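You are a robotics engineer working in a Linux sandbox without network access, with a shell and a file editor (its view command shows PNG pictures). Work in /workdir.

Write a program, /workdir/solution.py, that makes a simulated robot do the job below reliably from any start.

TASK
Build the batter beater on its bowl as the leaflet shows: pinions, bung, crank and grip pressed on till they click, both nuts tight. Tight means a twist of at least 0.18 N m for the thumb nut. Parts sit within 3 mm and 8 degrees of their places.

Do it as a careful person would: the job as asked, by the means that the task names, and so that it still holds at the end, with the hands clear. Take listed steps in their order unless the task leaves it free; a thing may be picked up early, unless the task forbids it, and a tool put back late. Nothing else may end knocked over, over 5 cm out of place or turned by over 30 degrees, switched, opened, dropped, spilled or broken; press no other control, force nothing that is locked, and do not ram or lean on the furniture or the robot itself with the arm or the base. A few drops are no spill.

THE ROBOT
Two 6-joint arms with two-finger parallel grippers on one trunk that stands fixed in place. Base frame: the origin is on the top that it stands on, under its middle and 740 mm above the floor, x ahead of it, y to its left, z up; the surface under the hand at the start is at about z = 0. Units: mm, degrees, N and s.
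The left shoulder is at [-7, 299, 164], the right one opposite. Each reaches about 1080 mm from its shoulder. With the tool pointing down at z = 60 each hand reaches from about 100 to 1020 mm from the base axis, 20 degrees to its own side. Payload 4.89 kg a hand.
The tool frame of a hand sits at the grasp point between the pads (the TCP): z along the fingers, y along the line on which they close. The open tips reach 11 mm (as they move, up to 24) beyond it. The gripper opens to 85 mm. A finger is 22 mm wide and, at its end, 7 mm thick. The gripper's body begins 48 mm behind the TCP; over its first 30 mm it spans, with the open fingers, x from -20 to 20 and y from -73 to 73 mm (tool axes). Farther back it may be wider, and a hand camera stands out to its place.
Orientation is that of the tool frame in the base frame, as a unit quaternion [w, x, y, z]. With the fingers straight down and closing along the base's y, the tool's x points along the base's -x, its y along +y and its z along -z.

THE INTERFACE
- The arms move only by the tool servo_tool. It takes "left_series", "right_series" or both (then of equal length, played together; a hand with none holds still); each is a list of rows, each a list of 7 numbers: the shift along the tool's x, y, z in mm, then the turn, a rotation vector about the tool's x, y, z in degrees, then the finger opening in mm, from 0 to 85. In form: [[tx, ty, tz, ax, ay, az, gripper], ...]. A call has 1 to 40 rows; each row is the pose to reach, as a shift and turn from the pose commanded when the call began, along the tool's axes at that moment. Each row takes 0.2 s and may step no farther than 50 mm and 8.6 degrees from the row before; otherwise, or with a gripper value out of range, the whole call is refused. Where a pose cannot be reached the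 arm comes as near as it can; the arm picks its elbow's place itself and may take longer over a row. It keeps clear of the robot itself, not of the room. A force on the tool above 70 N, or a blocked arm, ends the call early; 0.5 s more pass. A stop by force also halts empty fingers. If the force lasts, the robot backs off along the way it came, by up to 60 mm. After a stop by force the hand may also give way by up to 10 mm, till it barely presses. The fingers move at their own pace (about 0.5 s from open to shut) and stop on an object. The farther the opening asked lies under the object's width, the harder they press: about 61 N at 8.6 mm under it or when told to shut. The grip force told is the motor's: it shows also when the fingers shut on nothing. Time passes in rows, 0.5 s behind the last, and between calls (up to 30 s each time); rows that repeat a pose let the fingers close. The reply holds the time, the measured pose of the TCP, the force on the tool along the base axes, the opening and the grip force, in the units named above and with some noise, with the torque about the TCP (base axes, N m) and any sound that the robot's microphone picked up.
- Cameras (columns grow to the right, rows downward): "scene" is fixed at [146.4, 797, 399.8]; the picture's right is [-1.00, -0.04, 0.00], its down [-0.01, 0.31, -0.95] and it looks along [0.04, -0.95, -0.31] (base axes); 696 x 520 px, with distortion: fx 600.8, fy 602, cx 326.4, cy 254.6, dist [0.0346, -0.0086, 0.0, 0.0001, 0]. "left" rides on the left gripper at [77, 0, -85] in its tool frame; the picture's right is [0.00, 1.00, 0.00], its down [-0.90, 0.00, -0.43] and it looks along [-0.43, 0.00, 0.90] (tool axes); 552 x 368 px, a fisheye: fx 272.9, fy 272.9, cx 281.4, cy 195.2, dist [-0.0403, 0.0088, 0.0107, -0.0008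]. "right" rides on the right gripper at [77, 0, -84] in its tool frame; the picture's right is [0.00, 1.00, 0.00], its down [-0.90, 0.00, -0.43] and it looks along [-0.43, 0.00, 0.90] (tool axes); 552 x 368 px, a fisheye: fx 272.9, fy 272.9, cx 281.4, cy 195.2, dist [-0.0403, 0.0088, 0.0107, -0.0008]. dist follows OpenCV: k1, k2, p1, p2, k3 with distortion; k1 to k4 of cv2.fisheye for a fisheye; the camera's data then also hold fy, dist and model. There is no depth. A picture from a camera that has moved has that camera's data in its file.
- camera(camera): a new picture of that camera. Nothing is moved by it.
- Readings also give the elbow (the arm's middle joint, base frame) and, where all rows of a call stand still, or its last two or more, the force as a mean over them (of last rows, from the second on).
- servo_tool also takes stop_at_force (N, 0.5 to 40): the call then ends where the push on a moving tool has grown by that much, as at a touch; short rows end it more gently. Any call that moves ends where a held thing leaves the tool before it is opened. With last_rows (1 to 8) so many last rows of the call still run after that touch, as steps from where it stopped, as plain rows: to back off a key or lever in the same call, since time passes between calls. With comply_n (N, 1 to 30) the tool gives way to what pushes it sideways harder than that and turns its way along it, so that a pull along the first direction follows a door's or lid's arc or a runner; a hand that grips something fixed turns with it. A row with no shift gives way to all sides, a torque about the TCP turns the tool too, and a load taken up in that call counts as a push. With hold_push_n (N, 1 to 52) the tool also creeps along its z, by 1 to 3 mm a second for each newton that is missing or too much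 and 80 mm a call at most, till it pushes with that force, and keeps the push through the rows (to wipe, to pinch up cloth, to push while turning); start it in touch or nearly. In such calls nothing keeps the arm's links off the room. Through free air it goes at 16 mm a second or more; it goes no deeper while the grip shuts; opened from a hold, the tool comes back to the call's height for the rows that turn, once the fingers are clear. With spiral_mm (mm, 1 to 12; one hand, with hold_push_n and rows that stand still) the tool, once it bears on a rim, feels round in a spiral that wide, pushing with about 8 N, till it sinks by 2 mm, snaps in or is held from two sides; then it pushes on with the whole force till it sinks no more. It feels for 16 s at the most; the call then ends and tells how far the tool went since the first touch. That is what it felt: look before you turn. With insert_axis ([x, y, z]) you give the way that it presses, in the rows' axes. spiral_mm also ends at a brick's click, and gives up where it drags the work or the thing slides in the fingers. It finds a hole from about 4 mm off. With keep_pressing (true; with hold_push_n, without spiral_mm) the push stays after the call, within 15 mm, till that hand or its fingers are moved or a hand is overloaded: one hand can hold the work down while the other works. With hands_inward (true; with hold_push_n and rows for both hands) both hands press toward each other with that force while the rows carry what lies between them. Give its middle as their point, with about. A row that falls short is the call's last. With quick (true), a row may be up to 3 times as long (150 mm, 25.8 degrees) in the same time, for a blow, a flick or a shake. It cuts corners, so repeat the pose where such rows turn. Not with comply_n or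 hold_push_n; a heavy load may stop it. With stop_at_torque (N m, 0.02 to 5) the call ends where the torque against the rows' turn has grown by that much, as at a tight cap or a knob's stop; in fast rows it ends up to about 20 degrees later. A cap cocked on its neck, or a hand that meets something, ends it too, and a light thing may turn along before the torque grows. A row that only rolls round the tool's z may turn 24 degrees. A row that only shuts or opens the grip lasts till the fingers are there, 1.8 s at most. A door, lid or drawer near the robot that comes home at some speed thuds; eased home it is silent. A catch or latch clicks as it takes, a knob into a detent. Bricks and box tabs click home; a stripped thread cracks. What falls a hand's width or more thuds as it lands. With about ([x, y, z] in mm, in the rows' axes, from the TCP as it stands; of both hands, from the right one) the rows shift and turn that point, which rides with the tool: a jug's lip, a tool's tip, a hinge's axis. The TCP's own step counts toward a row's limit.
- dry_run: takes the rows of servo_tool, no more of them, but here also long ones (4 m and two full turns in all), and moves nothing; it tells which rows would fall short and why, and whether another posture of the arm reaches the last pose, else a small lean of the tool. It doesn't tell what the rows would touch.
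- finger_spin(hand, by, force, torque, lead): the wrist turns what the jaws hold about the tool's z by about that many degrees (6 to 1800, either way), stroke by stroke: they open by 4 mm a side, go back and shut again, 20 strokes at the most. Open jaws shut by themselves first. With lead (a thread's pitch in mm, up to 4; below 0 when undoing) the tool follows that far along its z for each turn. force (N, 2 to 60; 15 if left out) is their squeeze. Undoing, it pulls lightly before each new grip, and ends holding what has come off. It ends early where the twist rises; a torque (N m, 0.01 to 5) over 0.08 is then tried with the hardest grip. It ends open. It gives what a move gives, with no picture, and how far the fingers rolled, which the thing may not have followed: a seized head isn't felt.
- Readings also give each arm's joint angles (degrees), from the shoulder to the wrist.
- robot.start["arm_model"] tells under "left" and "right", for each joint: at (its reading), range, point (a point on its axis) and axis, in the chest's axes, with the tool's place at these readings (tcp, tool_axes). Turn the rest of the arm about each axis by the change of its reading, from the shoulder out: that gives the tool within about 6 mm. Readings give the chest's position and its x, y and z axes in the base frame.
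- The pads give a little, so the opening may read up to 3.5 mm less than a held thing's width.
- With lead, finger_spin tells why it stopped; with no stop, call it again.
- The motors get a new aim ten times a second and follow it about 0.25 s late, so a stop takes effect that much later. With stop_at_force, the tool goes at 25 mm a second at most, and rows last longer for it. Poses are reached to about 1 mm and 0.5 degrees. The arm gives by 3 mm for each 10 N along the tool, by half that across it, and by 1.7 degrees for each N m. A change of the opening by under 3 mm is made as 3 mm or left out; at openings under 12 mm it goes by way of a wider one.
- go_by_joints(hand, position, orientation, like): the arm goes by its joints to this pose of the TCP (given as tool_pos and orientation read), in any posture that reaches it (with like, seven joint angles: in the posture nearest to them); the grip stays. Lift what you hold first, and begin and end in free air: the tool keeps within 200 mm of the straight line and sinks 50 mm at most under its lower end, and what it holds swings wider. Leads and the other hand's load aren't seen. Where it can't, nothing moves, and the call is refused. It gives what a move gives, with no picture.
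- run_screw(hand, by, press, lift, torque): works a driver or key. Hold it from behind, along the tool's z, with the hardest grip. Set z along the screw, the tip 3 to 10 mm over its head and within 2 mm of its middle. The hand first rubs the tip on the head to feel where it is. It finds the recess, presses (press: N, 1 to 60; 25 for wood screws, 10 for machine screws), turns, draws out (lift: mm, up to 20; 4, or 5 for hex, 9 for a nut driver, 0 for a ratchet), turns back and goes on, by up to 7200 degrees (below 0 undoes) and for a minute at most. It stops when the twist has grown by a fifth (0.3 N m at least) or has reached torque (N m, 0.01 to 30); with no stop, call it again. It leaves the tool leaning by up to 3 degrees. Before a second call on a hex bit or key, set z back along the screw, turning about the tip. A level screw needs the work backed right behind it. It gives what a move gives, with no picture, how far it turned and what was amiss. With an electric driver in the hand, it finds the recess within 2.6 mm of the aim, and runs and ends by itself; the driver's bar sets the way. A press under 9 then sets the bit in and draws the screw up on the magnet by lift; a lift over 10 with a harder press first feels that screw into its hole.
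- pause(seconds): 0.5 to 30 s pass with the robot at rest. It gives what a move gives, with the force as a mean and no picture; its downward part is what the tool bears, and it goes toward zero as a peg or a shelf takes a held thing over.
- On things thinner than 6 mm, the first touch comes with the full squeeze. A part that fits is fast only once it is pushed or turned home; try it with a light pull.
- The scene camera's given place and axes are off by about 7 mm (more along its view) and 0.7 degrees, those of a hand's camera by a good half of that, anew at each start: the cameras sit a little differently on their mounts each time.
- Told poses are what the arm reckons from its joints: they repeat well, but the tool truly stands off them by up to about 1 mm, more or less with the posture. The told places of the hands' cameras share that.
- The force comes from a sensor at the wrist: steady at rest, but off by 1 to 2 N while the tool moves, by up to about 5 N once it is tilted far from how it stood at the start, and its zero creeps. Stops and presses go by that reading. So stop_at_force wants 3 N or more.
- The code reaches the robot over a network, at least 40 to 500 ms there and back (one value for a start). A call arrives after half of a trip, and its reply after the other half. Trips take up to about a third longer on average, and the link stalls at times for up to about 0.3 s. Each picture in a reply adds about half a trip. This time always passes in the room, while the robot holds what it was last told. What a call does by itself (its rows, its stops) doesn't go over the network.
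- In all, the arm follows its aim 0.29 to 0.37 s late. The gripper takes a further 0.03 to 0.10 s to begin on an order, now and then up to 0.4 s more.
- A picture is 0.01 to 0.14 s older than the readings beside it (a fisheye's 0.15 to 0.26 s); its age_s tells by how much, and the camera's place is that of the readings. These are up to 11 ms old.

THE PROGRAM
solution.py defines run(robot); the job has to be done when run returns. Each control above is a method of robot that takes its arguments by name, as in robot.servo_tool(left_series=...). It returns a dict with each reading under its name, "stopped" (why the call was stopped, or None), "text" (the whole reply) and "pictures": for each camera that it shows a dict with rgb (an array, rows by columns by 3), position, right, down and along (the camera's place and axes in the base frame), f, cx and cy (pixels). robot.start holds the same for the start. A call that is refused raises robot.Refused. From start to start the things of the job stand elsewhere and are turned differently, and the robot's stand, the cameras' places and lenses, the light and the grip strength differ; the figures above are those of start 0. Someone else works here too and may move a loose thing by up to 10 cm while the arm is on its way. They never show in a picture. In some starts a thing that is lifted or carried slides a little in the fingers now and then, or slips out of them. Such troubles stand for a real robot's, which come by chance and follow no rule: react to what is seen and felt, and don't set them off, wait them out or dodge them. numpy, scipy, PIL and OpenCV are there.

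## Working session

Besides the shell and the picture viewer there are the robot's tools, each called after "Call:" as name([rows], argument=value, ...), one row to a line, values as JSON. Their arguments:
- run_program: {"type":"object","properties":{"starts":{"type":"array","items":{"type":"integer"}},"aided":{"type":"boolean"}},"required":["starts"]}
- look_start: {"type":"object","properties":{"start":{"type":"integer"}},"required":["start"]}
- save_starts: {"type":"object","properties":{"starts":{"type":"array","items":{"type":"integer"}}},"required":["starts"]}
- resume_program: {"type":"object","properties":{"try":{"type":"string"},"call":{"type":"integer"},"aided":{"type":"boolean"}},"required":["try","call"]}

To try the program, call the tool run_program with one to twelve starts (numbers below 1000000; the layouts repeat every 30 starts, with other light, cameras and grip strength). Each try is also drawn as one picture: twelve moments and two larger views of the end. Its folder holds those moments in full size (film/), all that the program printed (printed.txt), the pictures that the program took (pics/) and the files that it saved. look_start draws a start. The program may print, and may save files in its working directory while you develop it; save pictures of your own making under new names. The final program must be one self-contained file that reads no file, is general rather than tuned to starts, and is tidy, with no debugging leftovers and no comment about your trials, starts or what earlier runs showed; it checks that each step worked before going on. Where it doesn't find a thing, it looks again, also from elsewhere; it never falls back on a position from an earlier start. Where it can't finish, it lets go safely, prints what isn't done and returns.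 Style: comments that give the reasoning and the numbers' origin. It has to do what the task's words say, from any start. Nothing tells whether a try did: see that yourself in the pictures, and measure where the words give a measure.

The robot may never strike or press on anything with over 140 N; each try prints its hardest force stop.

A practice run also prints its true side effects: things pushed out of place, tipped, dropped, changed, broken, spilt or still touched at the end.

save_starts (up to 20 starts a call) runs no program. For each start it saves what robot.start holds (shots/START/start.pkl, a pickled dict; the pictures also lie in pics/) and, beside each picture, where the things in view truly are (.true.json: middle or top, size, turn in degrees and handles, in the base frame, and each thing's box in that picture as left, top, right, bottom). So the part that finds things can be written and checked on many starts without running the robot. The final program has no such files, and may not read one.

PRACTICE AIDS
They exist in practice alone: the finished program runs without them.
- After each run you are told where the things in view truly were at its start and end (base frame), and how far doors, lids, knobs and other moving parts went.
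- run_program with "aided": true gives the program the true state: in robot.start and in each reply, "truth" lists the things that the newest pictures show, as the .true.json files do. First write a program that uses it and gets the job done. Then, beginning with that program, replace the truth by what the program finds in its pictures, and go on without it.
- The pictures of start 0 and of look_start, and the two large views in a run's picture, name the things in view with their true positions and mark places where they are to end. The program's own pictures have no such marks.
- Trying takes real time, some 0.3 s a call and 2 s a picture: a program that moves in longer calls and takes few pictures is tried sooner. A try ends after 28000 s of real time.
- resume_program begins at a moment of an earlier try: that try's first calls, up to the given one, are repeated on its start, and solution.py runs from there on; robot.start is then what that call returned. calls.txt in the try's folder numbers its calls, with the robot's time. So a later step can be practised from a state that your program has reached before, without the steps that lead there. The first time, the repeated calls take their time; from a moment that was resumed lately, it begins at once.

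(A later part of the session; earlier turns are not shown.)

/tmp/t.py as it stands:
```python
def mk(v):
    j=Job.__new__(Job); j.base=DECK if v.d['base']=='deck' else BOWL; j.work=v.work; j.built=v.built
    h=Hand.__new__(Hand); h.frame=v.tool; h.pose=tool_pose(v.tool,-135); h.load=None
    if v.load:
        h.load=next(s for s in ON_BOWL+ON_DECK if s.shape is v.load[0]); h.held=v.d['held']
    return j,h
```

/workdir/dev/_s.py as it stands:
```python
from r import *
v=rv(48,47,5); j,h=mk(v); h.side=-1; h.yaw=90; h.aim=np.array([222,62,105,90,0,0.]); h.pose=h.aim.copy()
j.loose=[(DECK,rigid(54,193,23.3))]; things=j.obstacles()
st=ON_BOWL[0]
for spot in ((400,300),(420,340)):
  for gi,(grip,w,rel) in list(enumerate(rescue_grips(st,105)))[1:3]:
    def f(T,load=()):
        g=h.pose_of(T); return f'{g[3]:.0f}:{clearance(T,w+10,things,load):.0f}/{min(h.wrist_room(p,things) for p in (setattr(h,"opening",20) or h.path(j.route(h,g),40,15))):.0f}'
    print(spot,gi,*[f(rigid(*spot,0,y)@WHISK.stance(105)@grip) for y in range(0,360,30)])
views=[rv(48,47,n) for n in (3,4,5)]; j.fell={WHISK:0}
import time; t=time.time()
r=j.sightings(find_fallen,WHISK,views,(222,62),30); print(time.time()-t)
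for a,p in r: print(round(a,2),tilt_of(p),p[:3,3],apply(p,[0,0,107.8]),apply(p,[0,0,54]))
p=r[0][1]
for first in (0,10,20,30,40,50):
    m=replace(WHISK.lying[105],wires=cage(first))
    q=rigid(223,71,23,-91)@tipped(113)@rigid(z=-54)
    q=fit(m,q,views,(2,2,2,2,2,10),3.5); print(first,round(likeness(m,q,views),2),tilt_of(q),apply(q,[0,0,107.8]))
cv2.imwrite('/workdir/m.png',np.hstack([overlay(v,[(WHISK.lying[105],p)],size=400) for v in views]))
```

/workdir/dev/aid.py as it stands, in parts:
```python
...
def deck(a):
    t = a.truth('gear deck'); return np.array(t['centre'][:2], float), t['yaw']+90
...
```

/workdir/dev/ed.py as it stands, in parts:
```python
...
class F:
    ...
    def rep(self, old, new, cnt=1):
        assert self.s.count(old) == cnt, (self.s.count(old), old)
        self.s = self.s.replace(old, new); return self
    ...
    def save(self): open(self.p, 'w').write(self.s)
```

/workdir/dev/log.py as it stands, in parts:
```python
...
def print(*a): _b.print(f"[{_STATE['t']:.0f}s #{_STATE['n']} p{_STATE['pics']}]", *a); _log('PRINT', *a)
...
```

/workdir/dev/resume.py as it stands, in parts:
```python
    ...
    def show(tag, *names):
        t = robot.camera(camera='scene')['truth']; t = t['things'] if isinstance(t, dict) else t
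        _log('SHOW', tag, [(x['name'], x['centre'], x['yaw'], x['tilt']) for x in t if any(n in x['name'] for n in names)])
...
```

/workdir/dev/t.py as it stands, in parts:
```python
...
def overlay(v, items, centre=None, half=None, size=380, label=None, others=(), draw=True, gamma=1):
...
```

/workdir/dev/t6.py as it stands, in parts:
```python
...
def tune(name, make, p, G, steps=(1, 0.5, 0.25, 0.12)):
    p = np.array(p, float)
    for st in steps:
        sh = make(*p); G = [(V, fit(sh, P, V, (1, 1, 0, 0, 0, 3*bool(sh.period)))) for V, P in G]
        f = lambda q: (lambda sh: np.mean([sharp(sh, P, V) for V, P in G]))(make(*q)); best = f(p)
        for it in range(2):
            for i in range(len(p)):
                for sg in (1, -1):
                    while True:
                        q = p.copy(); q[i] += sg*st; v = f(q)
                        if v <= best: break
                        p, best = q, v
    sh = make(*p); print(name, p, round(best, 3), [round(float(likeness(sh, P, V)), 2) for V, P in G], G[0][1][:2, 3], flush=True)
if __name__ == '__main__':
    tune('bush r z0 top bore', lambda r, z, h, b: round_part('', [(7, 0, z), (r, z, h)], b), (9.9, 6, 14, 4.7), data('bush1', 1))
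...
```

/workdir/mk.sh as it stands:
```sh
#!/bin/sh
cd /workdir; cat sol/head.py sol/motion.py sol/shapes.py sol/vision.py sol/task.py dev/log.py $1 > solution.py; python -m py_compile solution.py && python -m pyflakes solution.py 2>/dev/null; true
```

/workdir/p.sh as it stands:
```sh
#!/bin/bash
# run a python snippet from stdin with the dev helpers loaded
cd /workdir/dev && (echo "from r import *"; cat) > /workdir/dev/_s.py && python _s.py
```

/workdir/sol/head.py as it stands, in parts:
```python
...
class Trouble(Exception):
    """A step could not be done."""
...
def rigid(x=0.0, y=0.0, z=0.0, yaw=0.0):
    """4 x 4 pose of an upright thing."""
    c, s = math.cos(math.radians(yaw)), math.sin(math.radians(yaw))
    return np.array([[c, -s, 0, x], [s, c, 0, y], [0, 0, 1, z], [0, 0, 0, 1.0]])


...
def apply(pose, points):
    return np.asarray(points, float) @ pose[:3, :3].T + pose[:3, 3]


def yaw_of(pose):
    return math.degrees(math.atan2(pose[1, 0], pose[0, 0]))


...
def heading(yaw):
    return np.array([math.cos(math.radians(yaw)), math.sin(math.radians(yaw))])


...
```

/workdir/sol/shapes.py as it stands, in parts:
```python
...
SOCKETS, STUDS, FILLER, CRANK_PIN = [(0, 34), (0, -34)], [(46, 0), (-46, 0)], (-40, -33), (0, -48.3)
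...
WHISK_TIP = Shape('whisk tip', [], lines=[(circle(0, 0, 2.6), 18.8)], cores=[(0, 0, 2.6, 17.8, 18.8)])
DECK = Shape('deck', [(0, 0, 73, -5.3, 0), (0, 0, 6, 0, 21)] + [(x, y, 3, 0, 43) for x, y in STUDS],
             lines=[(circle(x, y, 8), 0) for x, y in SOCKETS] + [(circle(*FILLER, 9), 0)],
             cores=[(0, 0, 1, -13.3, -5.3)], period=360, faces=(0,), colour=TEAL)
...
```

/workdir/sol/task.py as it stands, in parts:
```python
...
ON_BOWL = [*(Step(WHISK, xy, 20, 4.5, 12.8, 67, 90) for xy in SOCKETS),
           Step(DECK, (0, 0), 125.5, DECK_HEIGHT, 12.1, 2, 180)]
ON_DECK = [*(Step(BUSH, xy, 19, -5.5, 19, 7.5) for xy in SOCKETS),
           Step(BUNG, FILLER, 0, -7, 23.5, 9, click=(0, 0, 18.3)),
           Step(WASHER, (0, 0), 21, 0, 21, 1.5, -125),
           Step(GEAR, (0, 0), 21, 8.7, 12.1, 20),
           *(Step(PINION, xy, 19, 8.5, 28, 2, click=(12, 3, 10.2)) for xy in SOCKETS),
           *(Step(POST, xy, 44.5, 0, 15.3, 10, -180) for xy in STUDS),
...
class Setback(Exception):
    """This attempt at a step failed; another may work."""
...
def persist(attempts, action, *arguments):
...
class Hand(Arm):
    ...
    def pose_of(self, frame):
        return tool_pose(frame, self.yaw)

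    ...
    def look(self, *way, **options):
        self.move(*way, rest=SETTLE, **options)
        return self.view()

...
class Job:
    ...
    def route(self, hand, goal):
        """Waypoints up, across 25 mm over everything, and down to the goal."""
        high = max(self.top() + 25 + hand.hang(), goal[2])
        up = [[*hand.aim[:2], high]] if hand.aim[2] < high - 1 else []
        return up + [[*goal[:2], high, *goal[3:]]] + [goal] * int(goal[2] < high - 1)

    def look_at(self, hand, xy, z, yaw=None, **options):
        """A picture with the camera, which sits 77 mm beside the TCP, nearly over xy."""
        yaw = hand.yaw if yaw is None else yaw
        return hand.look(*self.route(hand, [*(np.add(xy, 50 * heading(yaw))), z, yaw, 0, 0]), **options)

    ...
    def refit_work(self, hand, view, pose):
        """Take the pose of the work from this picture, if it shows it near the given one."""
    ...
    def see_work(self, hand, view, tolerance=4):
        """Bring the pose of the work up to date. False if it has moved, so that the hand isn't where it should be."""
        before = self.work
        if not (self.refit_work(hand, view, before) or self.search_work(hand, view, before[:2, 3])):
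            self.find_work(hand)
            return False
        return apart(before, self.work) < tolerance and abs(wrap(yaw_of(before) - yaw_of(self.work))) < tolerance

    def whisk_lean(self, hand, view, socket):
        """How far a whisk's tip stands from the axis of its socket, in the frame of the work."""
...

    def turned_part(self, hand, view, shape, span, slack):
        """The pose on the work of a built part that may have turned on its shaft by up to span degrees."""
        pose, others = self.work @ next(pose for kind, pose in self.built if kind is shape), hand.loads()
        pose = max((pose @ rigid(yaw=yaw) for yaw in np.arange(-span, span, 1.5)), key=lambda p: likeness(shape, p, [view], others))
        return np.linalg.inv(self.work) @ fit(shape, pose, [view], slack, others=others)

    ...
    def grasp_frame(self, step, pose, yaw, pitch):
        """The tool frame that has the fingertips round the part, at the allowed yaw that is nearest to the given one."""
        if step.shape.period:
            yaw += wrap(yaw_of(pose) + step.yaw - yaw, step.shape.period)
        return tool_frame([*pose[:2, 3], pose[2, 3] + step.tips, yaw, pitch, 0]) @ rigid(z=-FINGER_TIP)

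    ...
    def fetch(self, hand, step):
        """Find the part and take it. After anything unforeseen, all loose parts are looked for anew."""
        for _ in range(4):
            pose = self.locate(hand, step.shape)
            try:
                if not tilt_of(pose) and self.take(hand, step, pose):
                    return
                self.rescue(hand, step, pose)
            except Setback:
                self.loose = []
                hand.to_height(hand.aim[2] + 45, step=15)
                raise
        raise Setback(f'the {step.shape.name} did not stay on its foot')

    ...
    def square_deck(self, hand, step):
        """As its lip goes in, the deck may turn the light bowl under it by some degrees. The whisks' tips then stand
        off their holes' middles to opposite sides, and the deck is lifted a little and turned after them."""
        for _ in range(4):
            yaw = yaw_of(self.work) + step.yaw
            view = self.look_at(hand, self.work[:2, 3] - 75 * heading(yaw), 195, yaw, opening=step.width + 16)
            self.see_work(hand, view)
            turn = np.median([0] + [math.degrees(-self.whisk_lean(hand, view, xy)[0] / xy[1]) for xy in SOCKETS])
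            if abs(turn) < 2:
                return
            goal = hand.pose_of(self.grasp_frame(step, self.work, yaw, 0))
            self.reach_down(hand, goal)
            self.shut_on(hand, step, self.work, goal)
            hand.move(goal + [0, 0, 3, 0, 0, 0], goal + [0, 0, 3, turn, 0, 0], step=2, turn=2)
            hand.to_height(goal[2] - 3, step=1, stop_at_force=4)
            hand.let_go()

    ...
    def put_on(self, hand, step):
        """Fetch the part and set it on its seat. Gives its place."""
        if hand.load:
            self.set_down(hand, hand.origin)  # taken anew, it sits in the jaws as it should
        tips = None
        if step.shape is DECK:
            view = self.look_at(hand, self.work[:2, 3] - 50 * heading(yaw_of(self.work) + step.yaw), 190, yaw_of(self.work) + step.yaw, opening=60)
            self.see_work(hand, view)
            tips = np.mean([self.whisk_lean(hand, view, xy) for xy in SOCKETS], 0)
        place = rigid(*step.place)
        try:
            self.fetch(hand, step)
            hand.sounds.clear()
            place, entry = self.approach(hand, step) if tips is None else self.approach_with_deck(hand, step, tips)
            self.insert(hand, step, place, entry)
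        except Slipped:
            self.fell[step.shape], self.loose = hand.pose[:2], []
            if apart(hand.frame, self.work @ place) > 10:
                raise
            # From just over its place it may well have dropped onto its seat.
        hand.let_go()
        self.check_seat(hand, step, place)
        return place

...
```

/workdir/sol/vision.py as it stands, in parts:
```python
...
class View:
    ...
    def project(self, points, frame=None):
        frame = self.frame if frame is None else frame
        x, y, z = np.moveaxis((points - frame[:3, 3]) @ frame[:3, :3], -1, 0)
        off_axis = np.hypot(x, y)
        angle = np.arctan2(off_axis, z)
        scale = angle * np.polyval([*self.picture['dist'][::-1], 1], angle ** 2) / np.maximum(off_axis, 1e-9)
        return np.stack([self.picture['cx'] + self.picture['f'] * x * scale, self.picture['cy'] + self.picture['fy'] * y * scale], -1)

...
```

```bash
cd /workdir && cat dev/t.py | head -60; ./p.sh <<'E'
ims=[]
for n in (1,2):
    v=rv(52,48,n); j,h=mk(v); j.refit_work(h,v,j.work)
    for xy in SOCKETS:
        l=j.whisk_lean(h,v,xy); print(n,xy,l)
        P=j.work@rigid(*xy)@rigid(*l)
        ims.append(overlay(v,[(WHISK_TIP,P)],centre=v.project(apply(j.work,[*xy,15])),half=25,size=380,gamma=0.8))
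cv2.imwrite('/workdir/m.png',np.hstack(ims))
E
```

```text
"""offline test helpers"""
import sys, time; sys.path.insert(0, '/workdir/dev')
from vis import *
import types
_m = types.ModuleType('solv'); sys.modules['solv'] = _m
exec(''.join(open(f'/workdir/sol/{n}.py').read() for n in ('head', 'motion', 'shapes', 'vision')), _m.__dict__)
globals().update({k: v for k, v in _m.__dict__.items() if not k.startswith('__')})
np.set_printoptions(precision=2, suppress=True, linewidth=200)
def view(d, mount):
    p, q = d['tool']; T = np.eye(4); T[:3, 3] = p
    T[:3, :3] = q if np.shape(q) == (3, 3) else Rotation.from_quat([*q[1:], q[0]]).as_matrix()
    v = View(d, mount, T, d.get('gap', 34)); t = d.get('truth'); v.truth = (t['things'] if isinstance(t, dict) else t) or []
    return v
def six(T): return np.r_[T[:3, 3], Rotation.from_matrix(T[:3, :3]).as_rotvec(degrees=True)]
def true(v, name): return [t for t in v.truth if name in t['name']]
def overlay(v, items, centre=None, half=None, size=380, label=None, others=(), draw=True, gamma=1):
    if centre is None:
        uv = v.project(apply(items[0][1], items[0][0].points)); centre = (uv.min(0)+uv.max(0))/2; half = half or (uv.max(0)-uv.min(0)).max()*0.6+3
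    s = size/(2*half); M = np.array([[s, 0, size/2-s*centre[0]], [0, s, size/2-s*centre[1]]])
    im = cv2.warpAffine(np.ascontiguousarray(v.picture['rgb'][..., ::-1]), M, (size, size), flags=cv2.INTER_CUBIC)
    if gamma != 1: im = (255*(im/255.)**gamma).astype(np.uint8)
    for sh, pose in items if draw else []:
        _, px, n = v.edges(sh, pose, others)
        if not len(px): continue
        for p, a in zip(px, v.agreement(px, n)):
            q = (M[:, :2] @ p+M[:, 2])*16; cv2.circle(im, (int(q[0]), int(q[1])), 18, (0, 255, 0) if a > 0.4 else (255, 0, 255), -1, cv2.LINE_AA, 4)
    if label: cv2.putText(im, label, (4, 14), 0, 0.45, (0, 255, 255), 1)
    return im
STARTS20 = (16, 9, 3, 4, 22, 25, 12, 17)
KIT = [(BUSH, 5, -164), (BUSH, 5, -230), (PINION, 63, -164), (PINION, 63, -230), (POST, 121, -164), (POST, 121, -230), (NUT, 5, -296), (NUT, 63, -296),
       (WASHER, 121, -296), (GEAR, 188, -168), (GRIP, 185, -238), (BUNG, 185, -298), (CRANK, 258, -180)]
def kit(s): return [(sh, rigid(x, y+(50 if s == 4 else 0), 10)) for sh, x, y in KIT]
def left20(s):
    mount = np.eye(4); V = [view(pic(20, s, n), mount) for n in range(9, 13)]
    sel = [(sh, P) for sh, P in kit(s) if sh in (BUSH, POST, NUT, WASHER, BUNG)]
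    ALL = Shape('all', [(x+P[0, 3], y+P[1, 3], r, a, b) for sh, P in sel for x, y, r, a, b in sh.drums], [(x+P[0, 3], y+P[1, 3], r, a, b) for sh, P in sel for x, y, r, a, b in sh.bores])
    best = []
    for dx in (-4, 0, 4):
        for dy in (-4, 0, 4):
            mount[:] = twist([dx, dy, 0, 0, 0, 0]); fit(ALL, rigid(z=10), V[:2], (0.01, 0, 0, 0, 0, 0), reach=5, mount_slack=(4, 4, 4, .6, .6, .6)); best.append((likeness(ALL, rigid(z=10), V[:2]), mount.copy()))
    mount[:] = max(best, key=lambda b: b[0])[1]
    fit(ALL, rigid(z=10), V, (0.01, 0, 0, 0, 0, 0), reach=8, mount_slack=(4, 4, 4, .6, .6, .6))
    return V
def left0():
    mount = np.eye(4); V = [view(pic(11, 0, f'cal{i}'), mount) for i in range(5)]
    D = fit(DECK, rigid(156, -13.5, 93.5, 2), V, (5, 5, 0.01, 0, 0, 5), reach=12, mount_slack=(4, 4, 6, .6, .6, .6))
    return mount, D
1 (0, 34) [ 2.96 -0.01]
1 (0, -34) [-3.4  -0.91]
2 (0, 34) [-1.3  -0.42]
2 (0, -34) [-5.48  0.97]
```

View /workdir/m.png

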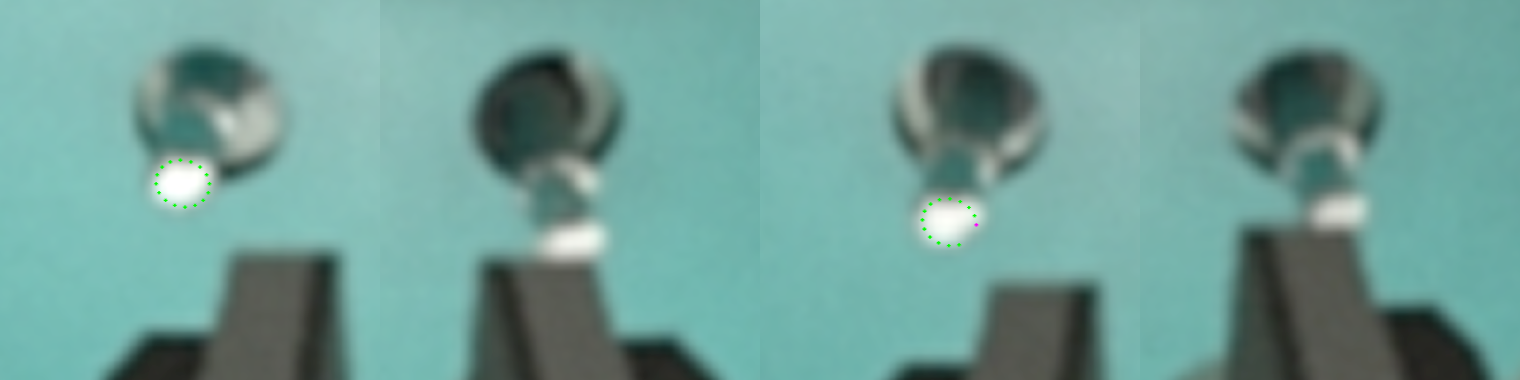

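```bash
cd /workdir/dev && cat ed.py && python - <<'E'
from ed import F
f=F('sol/task.py')
f.rep('''            yaw = yaw_of(self.work) + step.yaw
            view = self.look_at(hand, self.work[:2, 3] - 75 * heading(yaw), 195, yaw, opening=step.width + 16)
            self.see_work(hand, view)
            turn = np.median([0] + [math.degrees(-self.whisk_lean(hand, view, xy)[0] / xy[1]) for xy in SOCKETS])
            if abs(turn) < 2:
                return
            goal = hand.pose_of(self.grasp_frame(step, self.work, yaw, 0))
''','''            turn = np.median([0] + [math.degrees(-x / y) for (x, _), (_, y) in zip(self.whisk_leans(hand, step), SOCKETS)])
            if abs(turn) < 2:
                return
            goal = hand.pose_of(self.grasp_frame(step, self.work, hand.aim[3], 0))
''')
f.rep('''        tips = None
        if step.shape is DECK:
            view = self.look_at(hand, self.work[:2, 3] - 50 * heading(yaw_of(self.work) + step.yaw), 190, yaw_of(self.work) + step.yaw, opening=60)
            self.see_work(hand, view)
            tips = np.mean([self.whisk_lean(hand, view, xy) for xy in SOCKETS], 0)
''','''        tips = np.mean(self.whisk_leans(hand, step), 0) if step.shape is DECK else None
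''')
f.rep('''    def turned_part(self''','''    def whisk_leans(self, hand, step):
        """The leans of both whisks, seen with the hand over the middle as it holds the deck."""
        while True:
            yaw = yaw_of(self.work) + step.yaw
            view = hand.look(*self.route(hand, [*self.work[:2, 3], 190, yaw, 0, 0]), opening=step.width + 16)
            self.see_work(hand, view)
            return [self.whisk_lean(hand, view, xy) for xy in SOCKETS]

    def turned_part(self''')
f.rep('''        while True:
            yaw = yaw_of(self.work) + step.yaw
            view = hand.look(*self.route(hand, [*self.work[:2, 3], 190, yaw, 0, 0]), opening=step.width + 16)
            self.see_work(hand, view)
            return [self.whisk_lean(hand, view, xy) for xy in SOCKETS]
''','''        for _ in range(4):
            over = [*self.work[:2, 3], 190, yaw_of(self.work) + step.yaw, 0, 0]
            view = hand.look(*self.route(hand, over), opening=step.width + 16)
            if self.see_work(hand, view, 10):
                return [self.whisk_lean(hand, view, xy) for xy in SOCKETS]
        raise Setback('the work did not stand still')
''')
f.save()
E
cd .. && ./mk.sh dev/x.py
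```

```text
"""tiny edit helper: f = F('sol/task.py'); f.rep(old, new); f.between(a, b, new); f.save()"""
class F:
    def __init__(self, p): self.p = '/workdir/' + p; self.s = open(self.p).read()
    def rep(self, old, new, cnt=1):
        assert self.s.count(old) == cnt, (self.s.count(old), old)
        self.s = self.s.replace(old, new); return self
    def between(self, a, b, new):
        i = self.s.index(a); j = self.s.index(b, i); self.s = self.s[:i] + new + self.s[j:]; return self
    def save(self): open(self.p, 'w').write(self.s)
```

Call:
resume_program(try="041_start48", call=83, aided=true)

```text
start 48: the program ran to its end; ended at 195 s after 12 calls; force stops 0; side effects: none; picture: runs/053_start48/film.png
truly, at the start (base frame, mm): whisking bowl middle [181.0, -10.0, 44.0], turned -90.0 degrees; wire whisk head middle [192.0, 245.0, 64.0], turned -90.0 degrees; wire whisk head middle [192.0, 155.0, 64.0], turned -90.0 degrees; gear deck middle [52.0, 200.0, 39.0], turned -90.0 degrees; beater bush middle [5.0, -164.0, 17.0], turned -90.0 degrees; bridge post middle [121.0, -164.0, 24.0], turned -90.0 degrees; beater bush middle [5.0, -230.0, 17.0], turned -90.0 degrees; bridge post middle [121.0, -230.0, 24.0], turned -90.0 degrees; gear washer middle [121.0, -296.0, 15.0], turned -90.0 degrees; drive gear middle [188.0, -168.0, 38.0], turned -90.0 degrees; gear bridge middle [262.0, 200.0, 15.0], turned 0.0 degrees; small pinion middle [63.0, -164.0, 15.0], turned -90.0 degrees; thumb nut middle [5.0, -296.0, 17.0], turned -90.0 degrees; small pinion middle [63.0, -230.0, 15.0], turned -90.0 degrees; thumb nut middle [63.0, -296.0, 17.0], turned -90.0 degrees; beater crank middle [258.0, -204.0, 22.0], turned -90.0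 degrees
truly, at the end (base frame, mm): whisking bowl middle [181.0, -10.0, 44.0], turned -96.0 degrees; wire whisk head middle [185.0, 24.0, 59.0], turned -94.0 degrees; wire whisk head middle [178.0, -44.0, 59.0], turned -93.0 degrees; gear deck middle [182.0, -10.0, 109.0], turned -95.0 degrees; beater bush middle [5.0, -164.0, 17.0], turned -90.0 degrees; bridge post middle [121.0, -164.0, 24.0], turned -90.0 degrees; beater bush middle [5.0, -230.0, 17.0], turned -90.0 degrees; bridge post middle [121.0, -230.0, 24.0], turned -90.0 degrees; gear washer middle [121.0, -296.0, 15.0], turned -90.0 degrees; drive gear middle [188.0, -168.0, 38.0], turned -90.0 degrees; gear bridge middle [262.0, 200.0, 15.0], turned 0.0 degrees; small pinion middle [63.0, -164.0, 15.0], turned -90.0 degrees; thumb nut middle [5.0, -296.0, 17.0], turned -90.0 degrees; small pinion middle [63.0, -230.0, 15.0], turned -90.0 degrees; thumb nut middle [63.0, -296.0, 17.0], turned -90.0 degrees; beater crank middle [258.0, -204.0, 22.0], turned -90.0 degrees
```

```bash
cd /workdir && cut -c1-250 runs/053_start48/log.txt; grep -n "DROPPED\|RECOV\|LOST" runs/044_start58/log.txt runs/045_start6[01]/log.txt | cut -c1-200
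```

```text
  pic p000 #1
* work True [181.51, -9.97, 93.57, 0.09, -0.03, -0.65] like 0.75 [([182.0, -10.0, 109.0], -90.0, 0)]
SHOW before [('whisking bowl', [181.0, -10.0, 44.0], -96.0, 0), ('gear deck', [182.0, -10.0, 109.0], -90.0, 0)]
-- square_deck
  r 178s #3 [181.2, -10.8, 190.3, 179.0, -0.0, 0.1] err [-0.3, -0.8, 0.3, -0.4, -0.0, 0.1] F [0.4, -0.3, -1.3] Mz -0.01 gap 27.5 0.0 {'opening': 28.1}  
  pic p001 #4
* work True [181.57, -9.8, 93.89, -0.04, 0.02, -0.43] like 0.67 [([182.0, -10.0, 109.0], -90.0, 0)]
* peg [2.84 0.23]
* peg [-3.84  0.31]
  r 183s #5 [181.2, -9.9, 120.3, 179.1, -0.0, 0.1] err [-0.4, -0.1, 0.4, -0.5, -0.0, 0.1] F [0.3, -0.7, -0.5] Mz 0.01 gap 27.5 0.1 {'stop_at_force': 5}  
  r 185s #6 [181.2, -9.9, 120.4, 179.4, -0.0, 0.1] err [] F [0.8, -0.6, 0.2] Mz 0.01 gap 11.9 54.5   
  r 187s #7 [181.2, -10.0, 122.4, 174.8, -0.0, 0.1] err [-0.4, -0.2, -0.5, 0.1, -0.0, 0.1] F [0.8, 0.3, -2.7] Mz 0.0 gap 11.9 54.7   
  r 189s #8 [181.1, -10.0, 120.3, 174.8, -0.0, 0.1] err [-0.5, -0.2, 3.4] F [0.0, -0.4, -0.1] Mz 0.01 gap 11.9 54.7 {'stop_at_force': 4} {'stopped in row 5': 'force'} STOP
  r 191s #9 [181.1, -10.1, 135.1, 174.8, -0.0, 0.1] err [-0.5, -0.3, -0.2] F [0.4, 0.0, -0.8] Mz 0.0 gap 19.7 0.1   
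  r 193s #10 [181.1, -10.3, 189.6, 179.7, -0.2, -0.1] err [-0.5, -0.5, -0.4, 0.1, -0.2, -0.1] F [0.9, -0.2, -0.9] Mz 0.0 gap 27.5 0.0 {'opening': 28.1}  
  pic p002 #11
* work True [181.63, -9.96, 93.96, -0.03, 0.02, -5.0] like 0.70 [([182.0, -10.0, 109.0], -95.0, 0)]
* peg [0.29 0.38]
* peg [-1.16  0.23]
SHOW after [('whisking bowl', [181.0, -10.0, 44.0], -96.0, 0), ('wire whisk head', [185.0, 24.0, 59.0], -94.0, 0), ('wire whisk head', [178.0, -44.0, 59.0], -93.0, 0), ('gear deck', [182.0, -10.0, 109.0], -95.0, 0)]
runs/044_start58/log.txt:192:DROPPED bush 1 [  29. -213.] [([5, -164, 17], -90, 0), ([33, -233, 17], 65, 180)]
runs/044_start58/log.txt:217:RECOVERED bush
runs/044_start58/log.txt:438:LOST bush the bush slipped out [([-20, -230, 17], 21, 180)]
runs/044_start58/log.txt:457:DROPPED bung 1 [ 181. -297.] []
runs/044_start58/log.txt:1760:LOST bung the hand found no way to the bung []
runs/044_start58/log.txt:1779:DROPPED drive gear -2 [ 187. -165.] [([188, -166, 38], -90, 0)]
runs/044_start58/log.txt:1798:RECOVERED drive gear
runs/044_start58/log.txt:1825:DROPPED pinion -2 [  62. -160.] [([63, -161, 15], -90, 0), ([63, -226, 15], -90, 0)]
runs/044_start58/log.txt:1844:RECOVERED pinion
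runs/044_start58/log.txt:1871:DROPPED post 0 [ 120. -227.] [([120, -160, 24], -90, 0), ([121, -225, 24], -91, 0)]
runs/044_start58/log.txt:1890:RECOVERED post
runs/044_start58/log.txt:1917:DROPPED post -1 [ 121. -225.] [([120, -160, 24], -90, 0), ([122, -223, 24], -85, 0)]
runs/044_start58/log.txt:1936:RECOVERED post
runs/044_start58/log.txt:1963:DROPPED crank -2 [ 256. -175.] [([263, -187, 22], -120, 0)]
runs/044_start58/log.txt:1982:RECOVERED crank
runs/044_start58/log.txt:2008:DROPPED grip 1 [ 183. -233.] []
runs/044_start58/log.txt:2272:LOST grip the fingers met something on their way down []
runs/045_start60/log.txt:229:DROPPED bush 0 [   6. -164.] [([22, -159, 17], -30, 0), ([166, 21, 95], -87, 0)]
runs/045_start60/log.txt:300:RECOVERED bush
runs/045_start60/log.txt:342:DROPPED bung 0 [ 185. -298.] []
runs/045_start60/log.txt:436:LOST bung the bung was not between the fingers []
runs/045_start60/log.txt:467:DROPPED washer 0 [ 122. -296.] [([160, -229, 15], -69, 180)]
runs/045_start60/log.txt:560:RECOVERED washer
runs/045_start60/log.txt:589:DROPPED drive gear 0 [ 189. -168.] [([241, -82, 15], 35, 113)]
runs/045_start60/log.txt:1129:LOST drive gear the hand found no way to the drive gear [([241, -82, 15], 35, 113)]
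runs/045_start60/log.txt:1151:DROPPED post 0 [ 122. -231.] [([121, -164, 24], -90, 0), ([88, -292, 18], 15, 90)]
runs/045_start60/log.txt:1184:RECOVERED post
runs/045_start60/log.txt:1238:DROPPED thumb nut 0 [   6. -296.] [([57, -194, 17], 40, 180), ([63, -296, 17], -90, 0)]
runs/045_start60/log.txt:1505:LOST thumb nut the hand found no way to the thumb nut [([57, -194, 17], 40, 180), ([63, -296, 17], -90, 0)]
runs/045_start60/log.txt:1527:DROPPED crank 0 [ 258. -180.] [([283, -88, 10], -177, 90)]
runs/045_start60/log.txt:1711:RECOVERED crank
runs/045_start60/log.txt:1742:DROPPED grip 0 [ 187. -244.] []
runs/045_start60/log.txt:1870:RECOVERED grip
runs/045_start61/log.txt:217:DROPPED bush 0 [   5. -163.] [([60, -138, 20], -64, 90), ([173, 6, 95], -89, 0)]
runs/045_start61/log.txt:345:RECOVERED bush
runs/045_start61/log.txt:395:DROPPED bung 0 [ 185. -298.] []
runs/045_start61/log.txt:738:LOST bung the fingers met something on their way down []
runs/045_start61/log.txt:771:DROPPED washer 0 [ 121. -295.] [([182, -242, 15], 47, 180)]
runs/045_start61/log.txt:864:RECOVERED washer
runs/045_start61/log.txt:894:DROPPED drive gear 0 [ 186. -167.] [([150, -268, 25], -101, 113)]
runs/045_start61/log.txt:1345:LOST drive gear the hand found no way to the drive gear [([150, -268, 25], -101, 113)]
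runs/045_start61/log.txt:1367:DROPPED post 0 [ 121. -229.] [([121, -163, 24], -90, 0), ([69, -197, 18], -58, 90)]
runs/045_start61/log.txt:1400:RECOVERED post
runs/045_start61/log.txt:1437:DROPPED thumb nut 0 [   5. -295.] [([67, -187, 22], 144, 90), ([63, -295, 17], -90, 0)]
runs/045_start61/log.txt:1486:RECOVERED thumb nut
runs/045_start61/log.txt:1516:DROPPED crank 0 [ 258. -178.] [([303, -165, 15], -90, 38)]
runs/045_start61/log.txt:1699:LOST crank the crank was no longer there [([303, -165, 15], -90, 38)]
runs/045_start61/log.txt:1775:DROPPED grip 0 [399. 161.] []
runs/045_start61/log.txt:1848:LOST grip no grip was found []
```

```bash
cd /workdir && for k in "045_start60 1238" "045_start60 589" "045_start60 342" "045_start61 894" "045_start61 395" "044_start58 192"; do set -- $k; echo $k; sed -n "$2,+8p" runs/$1/log.txt | grep -m2 "pic\|DROP" | cut -c1-150; done
cat > dev/rs.sh <<'EOF'
#!/bin/bash
# rs.sh RUN START PIC SHAPE "truth name" x y : resume test of a rescue
cd /workdir; python dev/resume.py $1 $2 $3 <<E
step = next(s for s in ON_BOWL + ON_DECK if s.shape is $4)
hand = right if step in ON_BOWL else left
job.to_do = [s for s in job.to_do if s.shape is not $4] + [step]
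job.fell[$4] = np.array([$6, $7])
$8
show('before', '$5')
_sv0 = Job.survey; n = [0]
def _sv(self, *a):
    n[0] += 1
    if n[0] > 4: raise Trouble('too many surveys')
    _sv0(self, *a)
Job.survey = _sv
_sd0 = Job.set_down
def _sd(self, *a):
    _sd0(self, *a); show('set', '$5')
Job.set_down = _sd
try:
    persist(3, job.fetch, hand, step); print('FETCHED')
except Trouble as e: print('LOST', e)
show('after', '$5')
E
EOF
chmod +x dev/rs.sh
```

```text
045_start60 1238
DROPPED thumb nut 0 [   6. -296.] [([57, -194, 17], 40, 180), ([63, -296, 17], -90, 0)]
  pic p181 #741
045_start60 589
DROPPED drive gear 0 [ 189. -168.] [([241, -82, 15], 35, 113)]
  pic p124 #409
045_start60 342
DROPPED bung 0 [ 185. -298.] []
  pic p068 #233
045_start61 894
DROPPED drive gear 0 [ 186. -167.] [([150, -268, 25], -101, 113)]
  pic p126 #524
045_start61 395
DROPPED bung 0 [ 185. -298.] []
  pic p067 #260
044_start58 192
DROPPED bush 1 [  29. -213.] [([5, -164, 17], -90, 0), ([33, -233, 17], 65, 180)]
  pic p045 #131
```

```bash
cd /workdir && dev/rs.sh 45 60 181 NUT "thumb nut" 30 -230 "job.missed += [(NUT, rigid(63,-296,10))]*2"
```

```text
picture was call 741
```

Call:
resume_program(try="045_start60", call=741, aided=true)

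```text
start 60: the program ran to its end; ended at 1779 s after 104 calls; force stops 0; side effects: bw nut0 is still touched; picture: runs/054_start60/film.png
truly, at the start (base frame, mm): whisking bowl middle [153.0, -13.0, 44.0], turned -88.0 degrees; wire whisk head middle [192.0, 245.0, 64.0], turned -90.0 degrees; wire whisk head middle [192.0, 155.0, 64.0], turned -90.0 degrees; gear deck middle [52.0, 200.0, 39.0], turned -90.0 degrees; beater bush middle [5.0, -164.0, 17.0], turned -90.0 degrees; bridge post middle [121.0, -164.0, 24.0], turned -90.0 degrees; beater bush middle [5.0, -230.0, 17.0], turned -90.0 degrees; bridge post middle [121.0, -230.0, 24.0], turned -90.0 degrees; gear washer middle [121.0, -296.0, 15.0], turned -90.0 degrees; drive gear middle [188.0, -168.0, 38.0], turned -90.0 degrees; gear bridge middle [262.0, 200.0, 15.0], turned 0.0 degrees; small pinion middle [63.0, -164.0, 15.0], turned -90.0 degrees; thumb nut middle [5.0, -296.0, 17.0], turned -90.0 degrees; small pinion middle [63.0, -230.0, 15.0], turned -90.0 degrees; thumb nut middle [63.0, -296.0, 17.0], turned -90.0 degrees; beater crank middle [258.0, -204.0, 22.0], turned -90.0 degrees
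truly, at the end (base frame, mm): whisking bowl middle [167.0, -12.0, 44.0], turned -87.0 degrees; wire whisk head middle [169.0, -46.0, 59.0], turned -87.0 degrees; wire whisk head middle [166.0, 22.0, 59.0], turned -88.0 degrees; gear deck middle [168.0, -12.0, 109.0], turned -87.0 degrees; beater bush middle [169.0, -46.0, 95.0], turned -26.0 degrees; bridge post middle [122.0, -230.0, 24.0], turned -90.0 degrees; beater bush middle [166.0, 22.0, 95.0], turned -87.0 degrees; bridge post middle [88.0, -292.0, 18.0], turned 15.0 degrees; gear washer middle [121.0, -296.0, 15.0], turned -95.0 degrees; drive gear middle [241.0, -82.0, 15.0], turned 35.0 degrees; gear bridge middle [262.0, 200.0, 15.0], turned 0.0 degrees; small pinion middle [63.0, -164.0, 15.0], turned -90.0 degrees; thumb nut middle [417.0, 157.0, 32.0], turned -18.0 degrees; small pinion middle [61.0, -230.0, 15.0], turned -91.0 degrees; thumb nut middle [63.0, -296.0, 17.0], turned -90.0 degrees; beater crank middle [258.0, -204.0, 22.0], turned -90.0 degrees
[1778s #103 p16] FETCHED
```

```bash
cd /workdir; grep -v "  dry\|no way" runs/054_start60/log.txt | cut -c1-210 | head -90
```

```text
SHOW before [('thumb nut', [57.0, -194.0, 17.0], 40.0, 180), ('thumb nut', [63.0, -296.0, 17.0], -90.0, 0)]
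  l 1624s #2 [84.8, -264.9, 215.5, -90.0, -0.2, -0.3] err [-0.2, 0.1, 0.5, -0.0, -0.2, -0.3] F [-0.1, -0.6, -0.4] Mz 0.0 gap 60.8 0.0 {'opening': 60}  
  pic p000 #3
  l 1626s #4 [-14.5, -264.8, 215.1, -90.0, -0.2, -0.1] err [0.5, 0.2, 0.1, -0.0, -0.2, -0.1] F [0.7, -0.1, -0.4] Mz 0.01 gap 60.8 0.1 {'opening': 60}  
  pic p001 #5
  l 1629s #6 [30.2, -320.0, 214.8, -90.0, -0.2, -0.1] err [0.2, 0.0, -0.2, -0.0, -0.2, -0.1] F [0.0, -0.2, -0.4] Mz 0.01 gap 60.8 0.0 {'opening': 60}  
  pic p002 #7
* survey post [122.4, -230.0, 10.0] 0 t0 | washer [122.0, -295.5, 10.0] 0 t0 | bung [172.7, -189.3, 10.0] 0 t0 | thumb nut [56.8, -193.3, 10.0] 0 t0 | pinion [63.3, -163.8, 10.0] 0 t0 | pinion [61.3, -230.2, 10
-- inspect thumb nut p3 [57.0, -193.0, 17.0] t0
* grasp [-58.5  -0. ] at [  57. -193.  102.]
  l 1655s #9 [56.4, -193.5, 102.5, -58.6, -0.3, 0.2] err [-0.4, -0.2, 0.5, -0.1, -0.3, 0.2] F [0.3, -0.4, 0.3] Mz 0.03 gap 85.2 0.1 {'opening': 85}  
  pic p003 #10
* grasp [-135.   -0.] at [  57. -193.  102.]
  l 1660s #12 [56.6, -193.6, 102.7, -135.0, -0.0, -0.1] err [-0.2, -0.3, 0.7, 0.0, -0.0, -0.1] F [0.4, -0.7, 0.3] Mz 0.03 gap 85.2 0.0 {'opening': 85}  
  pic p004 #13
* grasp [-211.5   -0. ] at [  57. -193.  102.]
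  l 1666s #15 [56.5, -193.7, 102.7, -211.6, 0.1, 0.1] err [-0.3, -0.4, 0.7, -0.1, 0.1, 0.1] F [0.4, -0.2, 0.1] Mz 0.01 gap 85.2 0.1 {'opening': 85}  
  pic p005 #16
* inspected p6 [58.0, -194.0, 17.0] t180 [([57.0, -194.0, 17.0], 40.0, 180), ([63.0, -296.0, 17.0], -90.0, 0)]
-- rescue
* grasp [-89.9  15. ] at [  58. -188.   37.]
* grasp [-89.9  -0. ] at [  58. -193.   35.]
* grasp [-120.   -0.] at [400. 160.  25.]
* grasp [-60.  15.] at [397. 165.  27.]
* grasp [-60.  15.] at [397. 165.  27.]
* grasp [-120.  -60.] at [334.  50.  25.]
  l 1685s #51 [57.4, -193.5, 105.6, -90.0, -0.0, 0.0] err [-0.1, -0.1, 0.1, -0.1, 0.0, -0.0] F [0.2, -0.7, 0.0] Mz 0.01 gap 34.8 0.0 {'opening': np.float64(35.25)}  
  pic p006 #52
  l 1690s #53 [57.1, -193.8, 36.2, -90.0, -0.0, 0.0] err [-0.5, 0.0, 0.7, -0.1, 0.0, -0.0] F [0.4, -0.4, 0.3] Mz 0.02 gap 34.8 0.1 {'stop_at_force': 5}  
  pic p007 #54
  l 1692s #55 [57.1, -193.9, 36.2, -90.0, -0.0, 0.0] err [-0.5, -0.0, 0.7, -0.0, 0.0, -0.0] F [0.2, -0.4, 2.9] Mz 0.01 gap 26.0 53.0   
  l 1695s #56 [57.0, -193.4, 187.5, -90.0, -0.0, 0.0] err [-0.6, 0.5, -0.2] F [0.2, -0.3, -0.5] Mz -0.02 gap 26.0 52.0   
-- set_down
  l 1700s #57 [399.7, 161.3, 51.5, -120.1, -0.1, 0.1] err [-0.1, 0.6, 0.3, -0.1, -0.1, 0.1] F [0.2, -0.4, 0.2] Mz 0.02 gap 26.0 52.4   
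  l 1701s #58 [399.9, 160.8, 47.9, -120.1, -0.1, 0.1] err [0.1, 0.1, -0.3, -0.1, -0.1, 0.1] F [0.3, -0.1, 0.1] Mz 0.03 gap 26.0 52.5 {'stop_at_force': 5}  
  lined [239.78 161.41] miss [0.09 0.15] z -57.7
  l 1704s #59 [400.4, 160.5, 26.1, -120.1, -0.1, 0.1] err [0.6, -0.2, 2.6] F [0.6, -0.4, 0.6] Mz 0.01 gap 26.0 52.3 {'stop_at_force': 4} {'stopped in row 1': 'force'} STOP
  l 1706s #60 [399.5, 160.9, 40.5, -120.1, -0.1, 0.1] err [-0.3, 0.2, -0.6] F [0.0, -0.4, -0.2] Mz 0.01 gap 34.4 0.0   
  l 1708s #61 [399.8, 160.7, 86.1, -120.1, -0.1, 0.1] err [-0.0, 0.0, 0.0] F [0.1, 0.3, -0.2] Mz -0.02 gap 34.4 0.1   
SHOW set [('thumb nut', [400.0, 160.0, 7.0], 10.0, 180), ('thumb nut', [63.0, -296.0, 17.0], -90.0, 0)]
-- inspect thumb nut p8 [400.0, 160.0, 7.0] t180
* grasp [-58.5  -0. ] at [400. 160.  92.]
  l 1713s #64 [399.7, 160.5, 91.8, -58.6, 0.1, -0.1] err [-0.3, 0.5, -0.2, -0.1, 0.1, -0.1] F [0.2, -0.4, 0.3] Mz 0.03 gap 85.2 0.0 {'opening': 85}  
  pic p008 #65
* grasp [-135.   -0.] at [400. 160.  92.]
  l 1718s #67 [400.0, 160.4, 91.9, -135.0, -0.0, -0.1] err [0.0, 0.4, -0.1, 0.0, -0.0, -0.1] F [0.3, -0.3, 0.3] Mz 0.0 gap 85.2 0.1 {'opening': 85}  
  pic p009 #68
* inspected p10 [400.0, 160.0, 7.0] t180 [([400.0, 160.0, 7.0], 10.0, 180), ([63.0, -296.0, 17.0], -90.0, 0)]
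-- rescue
* grasp [-180.   15.] at [406. 160.  27.]
* grasp [  0. -60.] at [412. 160.  25.]
  l 1725s #74 [406.3, 160.5, 97.7, -180.0, 14.9, 0.2] err [0.2, 0.4, 0.2, -0.1, -0.1, 0.2] F [0.9, -0.3, -0.2] Mz -0.01 gap 35.2 0.0 {'opening': np.float64(35.25)}  
  pic p010 #75
  l 1730s #76 [405.8, 160.8, 27.4, -180.0, 14.9, 0.2] err [0.3, 0.2, -0.1, -0.1, -0.1, 0.2] F [0.9, -0.3, 0.1] Mz 0.0 gap 35.2 0.0 {'stop_at_force': 5}  
  pic p011 #77
  l 1732s #78 [405.8, 160.8, 27.6, -180.0, 14.9, 0.2] err [] F [0.8, -0.3, 0.5] Mz -0.01 gap 25.6 52.8   
  l 1735s #79 [405.3, 160.8, 189.1, -180.0, 14.9, 0.2] err [-0.3, 0.1, -0.0] F [0.8, -0.7, -0.7] Mz -0.04 gap 25.6 52.8   
-- set_down
  l 1743s #81 [411.4, 160.1, 50.3, -0.3, -60.2, -0.0] err [-0.2, 0.2, 0.0, -0.1, -0.1, -0.1] F [1.9, -0.2, 0.1] Mz -0.03 gap 25.6 52.7   
  l 1744s #82 [411.2, 160.0, 47.1, -0.3, -60.2, -0.0] err [-0.4, 0.1, -0.2, -0.1, -0.1, -0.1] F [2.2, 0.1, 0.1] Mz 0.0 gap 25.6 52.9 {'stop_at_force': 5}  
  l 1745s #83 [411.8, 159.4, 47.0, -0.6, -59.4, -0.6] err [0.2, -0.5, -0.3, -0.1, -0.2, -0.3] F [2.2, -0.4, 0.3] Mz -0.05 gap 25.6 53.3   
  lined [239.78 161.41] miss [ 0.32 -0.61] z -55.9
  l 1749s #84 [411.7, 159.4, 25.0, -0.8, -59.5, -0.7] err [0.1, -0.5, 2.3] F [2.0, 0.3, 1.2] Mz 0.02 gap 25.6 52.7 {'stop_at_force': 4} {'stopped in row 1': 'force'} STOP
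  l 1750s #85 [412.0, 159.5, 39.5, -0.8, -59.3, -0.7] err [0.4, -0.4, -0.5] F [1.9, -0.1, -0.2] Mz -0.04 gap 34.4 0.0   
  l 1752s #86 [411.5, 159.4, 84.5, -0.8, -59.3, -0.7] err [-0.1, -0.5, -0.5] F [1.8, -0.3, -0.6] Mz -0.06 gap 34.4 0.0   
SHOW set [('thumb nut', [418.0, 157.0, 7.0], -18.0, 0), ('thumb nut', [63.0, -296.0, 17.0], -90.0, 0)]
-- inspect thumb nut p12 [393.0, 160.0, 14.0] t105
* grasp [-58.5  -0. ] at [393. 160.  99.]
  l 1757s #89 [392.8, 160.1, 99.0, -58.6, -0.1, -0.1] err [-0.4, 0.1, -0.0, -0.1, -0.1, -0.1] F [0.1, -0.5, 0.6] Mz 0.02 gap 85.2 0.0 {'opening': 85}  
  pic p012 #90
* grasp [-135.   -0.] at [393. 160.  99.]
  l 1763s #92 [393.2, 160.0, 99.0, -134.9, 0.1, -0.0] err [-0.0, 0.0, -0.0, 0.1, 0.1, -0.0] F [0.7, -0.2, 0.3] Mz 0.0 gap 85.2 0.0 {'opening': 85}  
  pic p013 #93
* inspected p14 [418.0, 157.0, 7.0] t0 [([418.0, 157.0, 7.0], -18.0, 0), ([63.0, -296.0, 17.0], -90.0, 0)]
-- take
* grasp [-90.  -0.] at [418. 157.  28.]
  l 1770s #98 [418.4, 156.9, 97.9, -90.1, -0.1, -0.1] err [0.0, -0.1, -0.1, -0.1, -0.1, -0.1] F [0.5, -0.9, -0.1] Mz 0.03 gap 40.8 0.1 {'opening': 41.2}  
  pic p014 #99
  l 1774s #100 [417.6, 156.8, 27.8, -90.1, -0.1, -0.1] err [-0.4, -0.1, -0.2, -0.1, -0.1, -0.1] F [0.6, -0.3, 0.0] Mz 0.01 gap 40.8 0.1 {'stop_at_force': 5}  
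  pic p015 #101
  l 1777s #102 [417.8, 156.9, 29.0, -90.1, -0.1, -0.1] err [-0.3, -0.5, -0.3, -0.1, -0.1, -0.1] F [0.7, -0.5, 0.1] Mz 0.01 gap 24.8 53.4   
  l 1778s #103 [417.9, 156.9, 54.1, -90.1, -0.1, -0.2] err [-0.2, -0.5, -0.2] F [0.6, -0.7, -0.3] Mz 0.0 gap 24.8 52.5   
PRINT FETCHED
SHOW after [('thumb nut', [417.0, 157.0, 32.0], -18.0, 0), ('thumb nut', [63.0, -296.0, 17.0], -90.0, 0)]
```

```bash
cd /workdir && dev/rs.sh 45 61 126 GEAR "drive gear" 170 -200 ""
```

```text
picture was call 524
```

Call:
resume_program(try="045_start61", call=524, aided=true)

```text
start 61: the program ran to its end; ended at 1059 s after 48 calls; force stops 0; side effects: bw wheel is still touched; picture: runs/055_start61/film.png
truly, at the start (base frame, mm): whisking bowl middle [174.0, -27.0, 44.0], turned -88.0 degrees; wire whisk head middle [190.0, 265.0, 64.0], turned -88.0 degrees; wire whisk head middle [193.0, 175.0, 64.0], turned -88.0 degrees; gear deck middle [52.0, 216.0, 39.0], turned -88.0 degrees; beater bush middle [5.0, -164.0, 17.0], turned -90.0 degrees; bridge post middle [121.0, -164.0, 24.0], turned -90.0 degrees; beater bush middle [5.0, -230.0, 17.0], turned -90.0 degrees; bridge post middle [121.0, -230.0, 24.0], turned -90.0 degrees; gear washer middle [121.0, -296.0, 15.0], turned -90.0 degrees; drive gear middle [188.0, -168.0, 38.0], turned -90.0 degrees; gear bridge middle [262.0, 222.0, 15.0], turned 2.0 degrees; small pinion middle [63.0, -164.0, 15.0], turned -90.0 degrees; thumb nut middle [5.0, -296.0, 17.0], turned -90.0 degrees; small pinion middle [63.0, -230.0, 15.0], turned -90.0 degrees; thumb nut middle [63.0, -296.0, 17.0], turned -90.0 degrees; beater crank middle [258.0, -204.0, 22.0], turned -90.0 degrees
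truly, at the end (base frame, mm): whisking bowl middle [174.0, -25.0, 44.0], turned -88.0 degrees; wire whisk head middle [173.0, 9.0, 59.0], turned -86.0 degrees; gear deck middle [173.0, -24.0, 109.0], turned -88.0 degrees; beater bush middle [174.0, -58.0, 95.0], turned 153.0 degrees; bridge post middle [121.0, -163.0, 24.0], turned -90.0 degrees; beater bush middle [173.0, 10.0, 95.0], turned -89.0 degrees; bridge post middle [121.0, -229.0, 24.0], turned -90.0 degrees; gear washer middle [121.0, -295.0, 15.0], turned 136.0 degrees; drive gear middle [407.0, 160.0, 53.0], turned -100.0 degrees; gear bridge middle [262.0, 222.0, 15.0], turned 2.0 degrees; small pinion middle [63.0, -163.0, 15.0], turned -90.0 degrees; thumb nut middle [5.0, -295.0, 17.0], turned -90.0 degrees; small pinion middle [63.0, -229.0, 15.0], turned -90.0 degrees; thumb nut middle [63.0, -295.0, 17.0], turned -90.0 degrees; beater crank middle [259.0, -202.0, 22.0], turned -88.0 degrees; crank grip middle [235.0, -265.0, 21.0], turned 141.0 degrees
[1059s #47 p12] FETCHED
```

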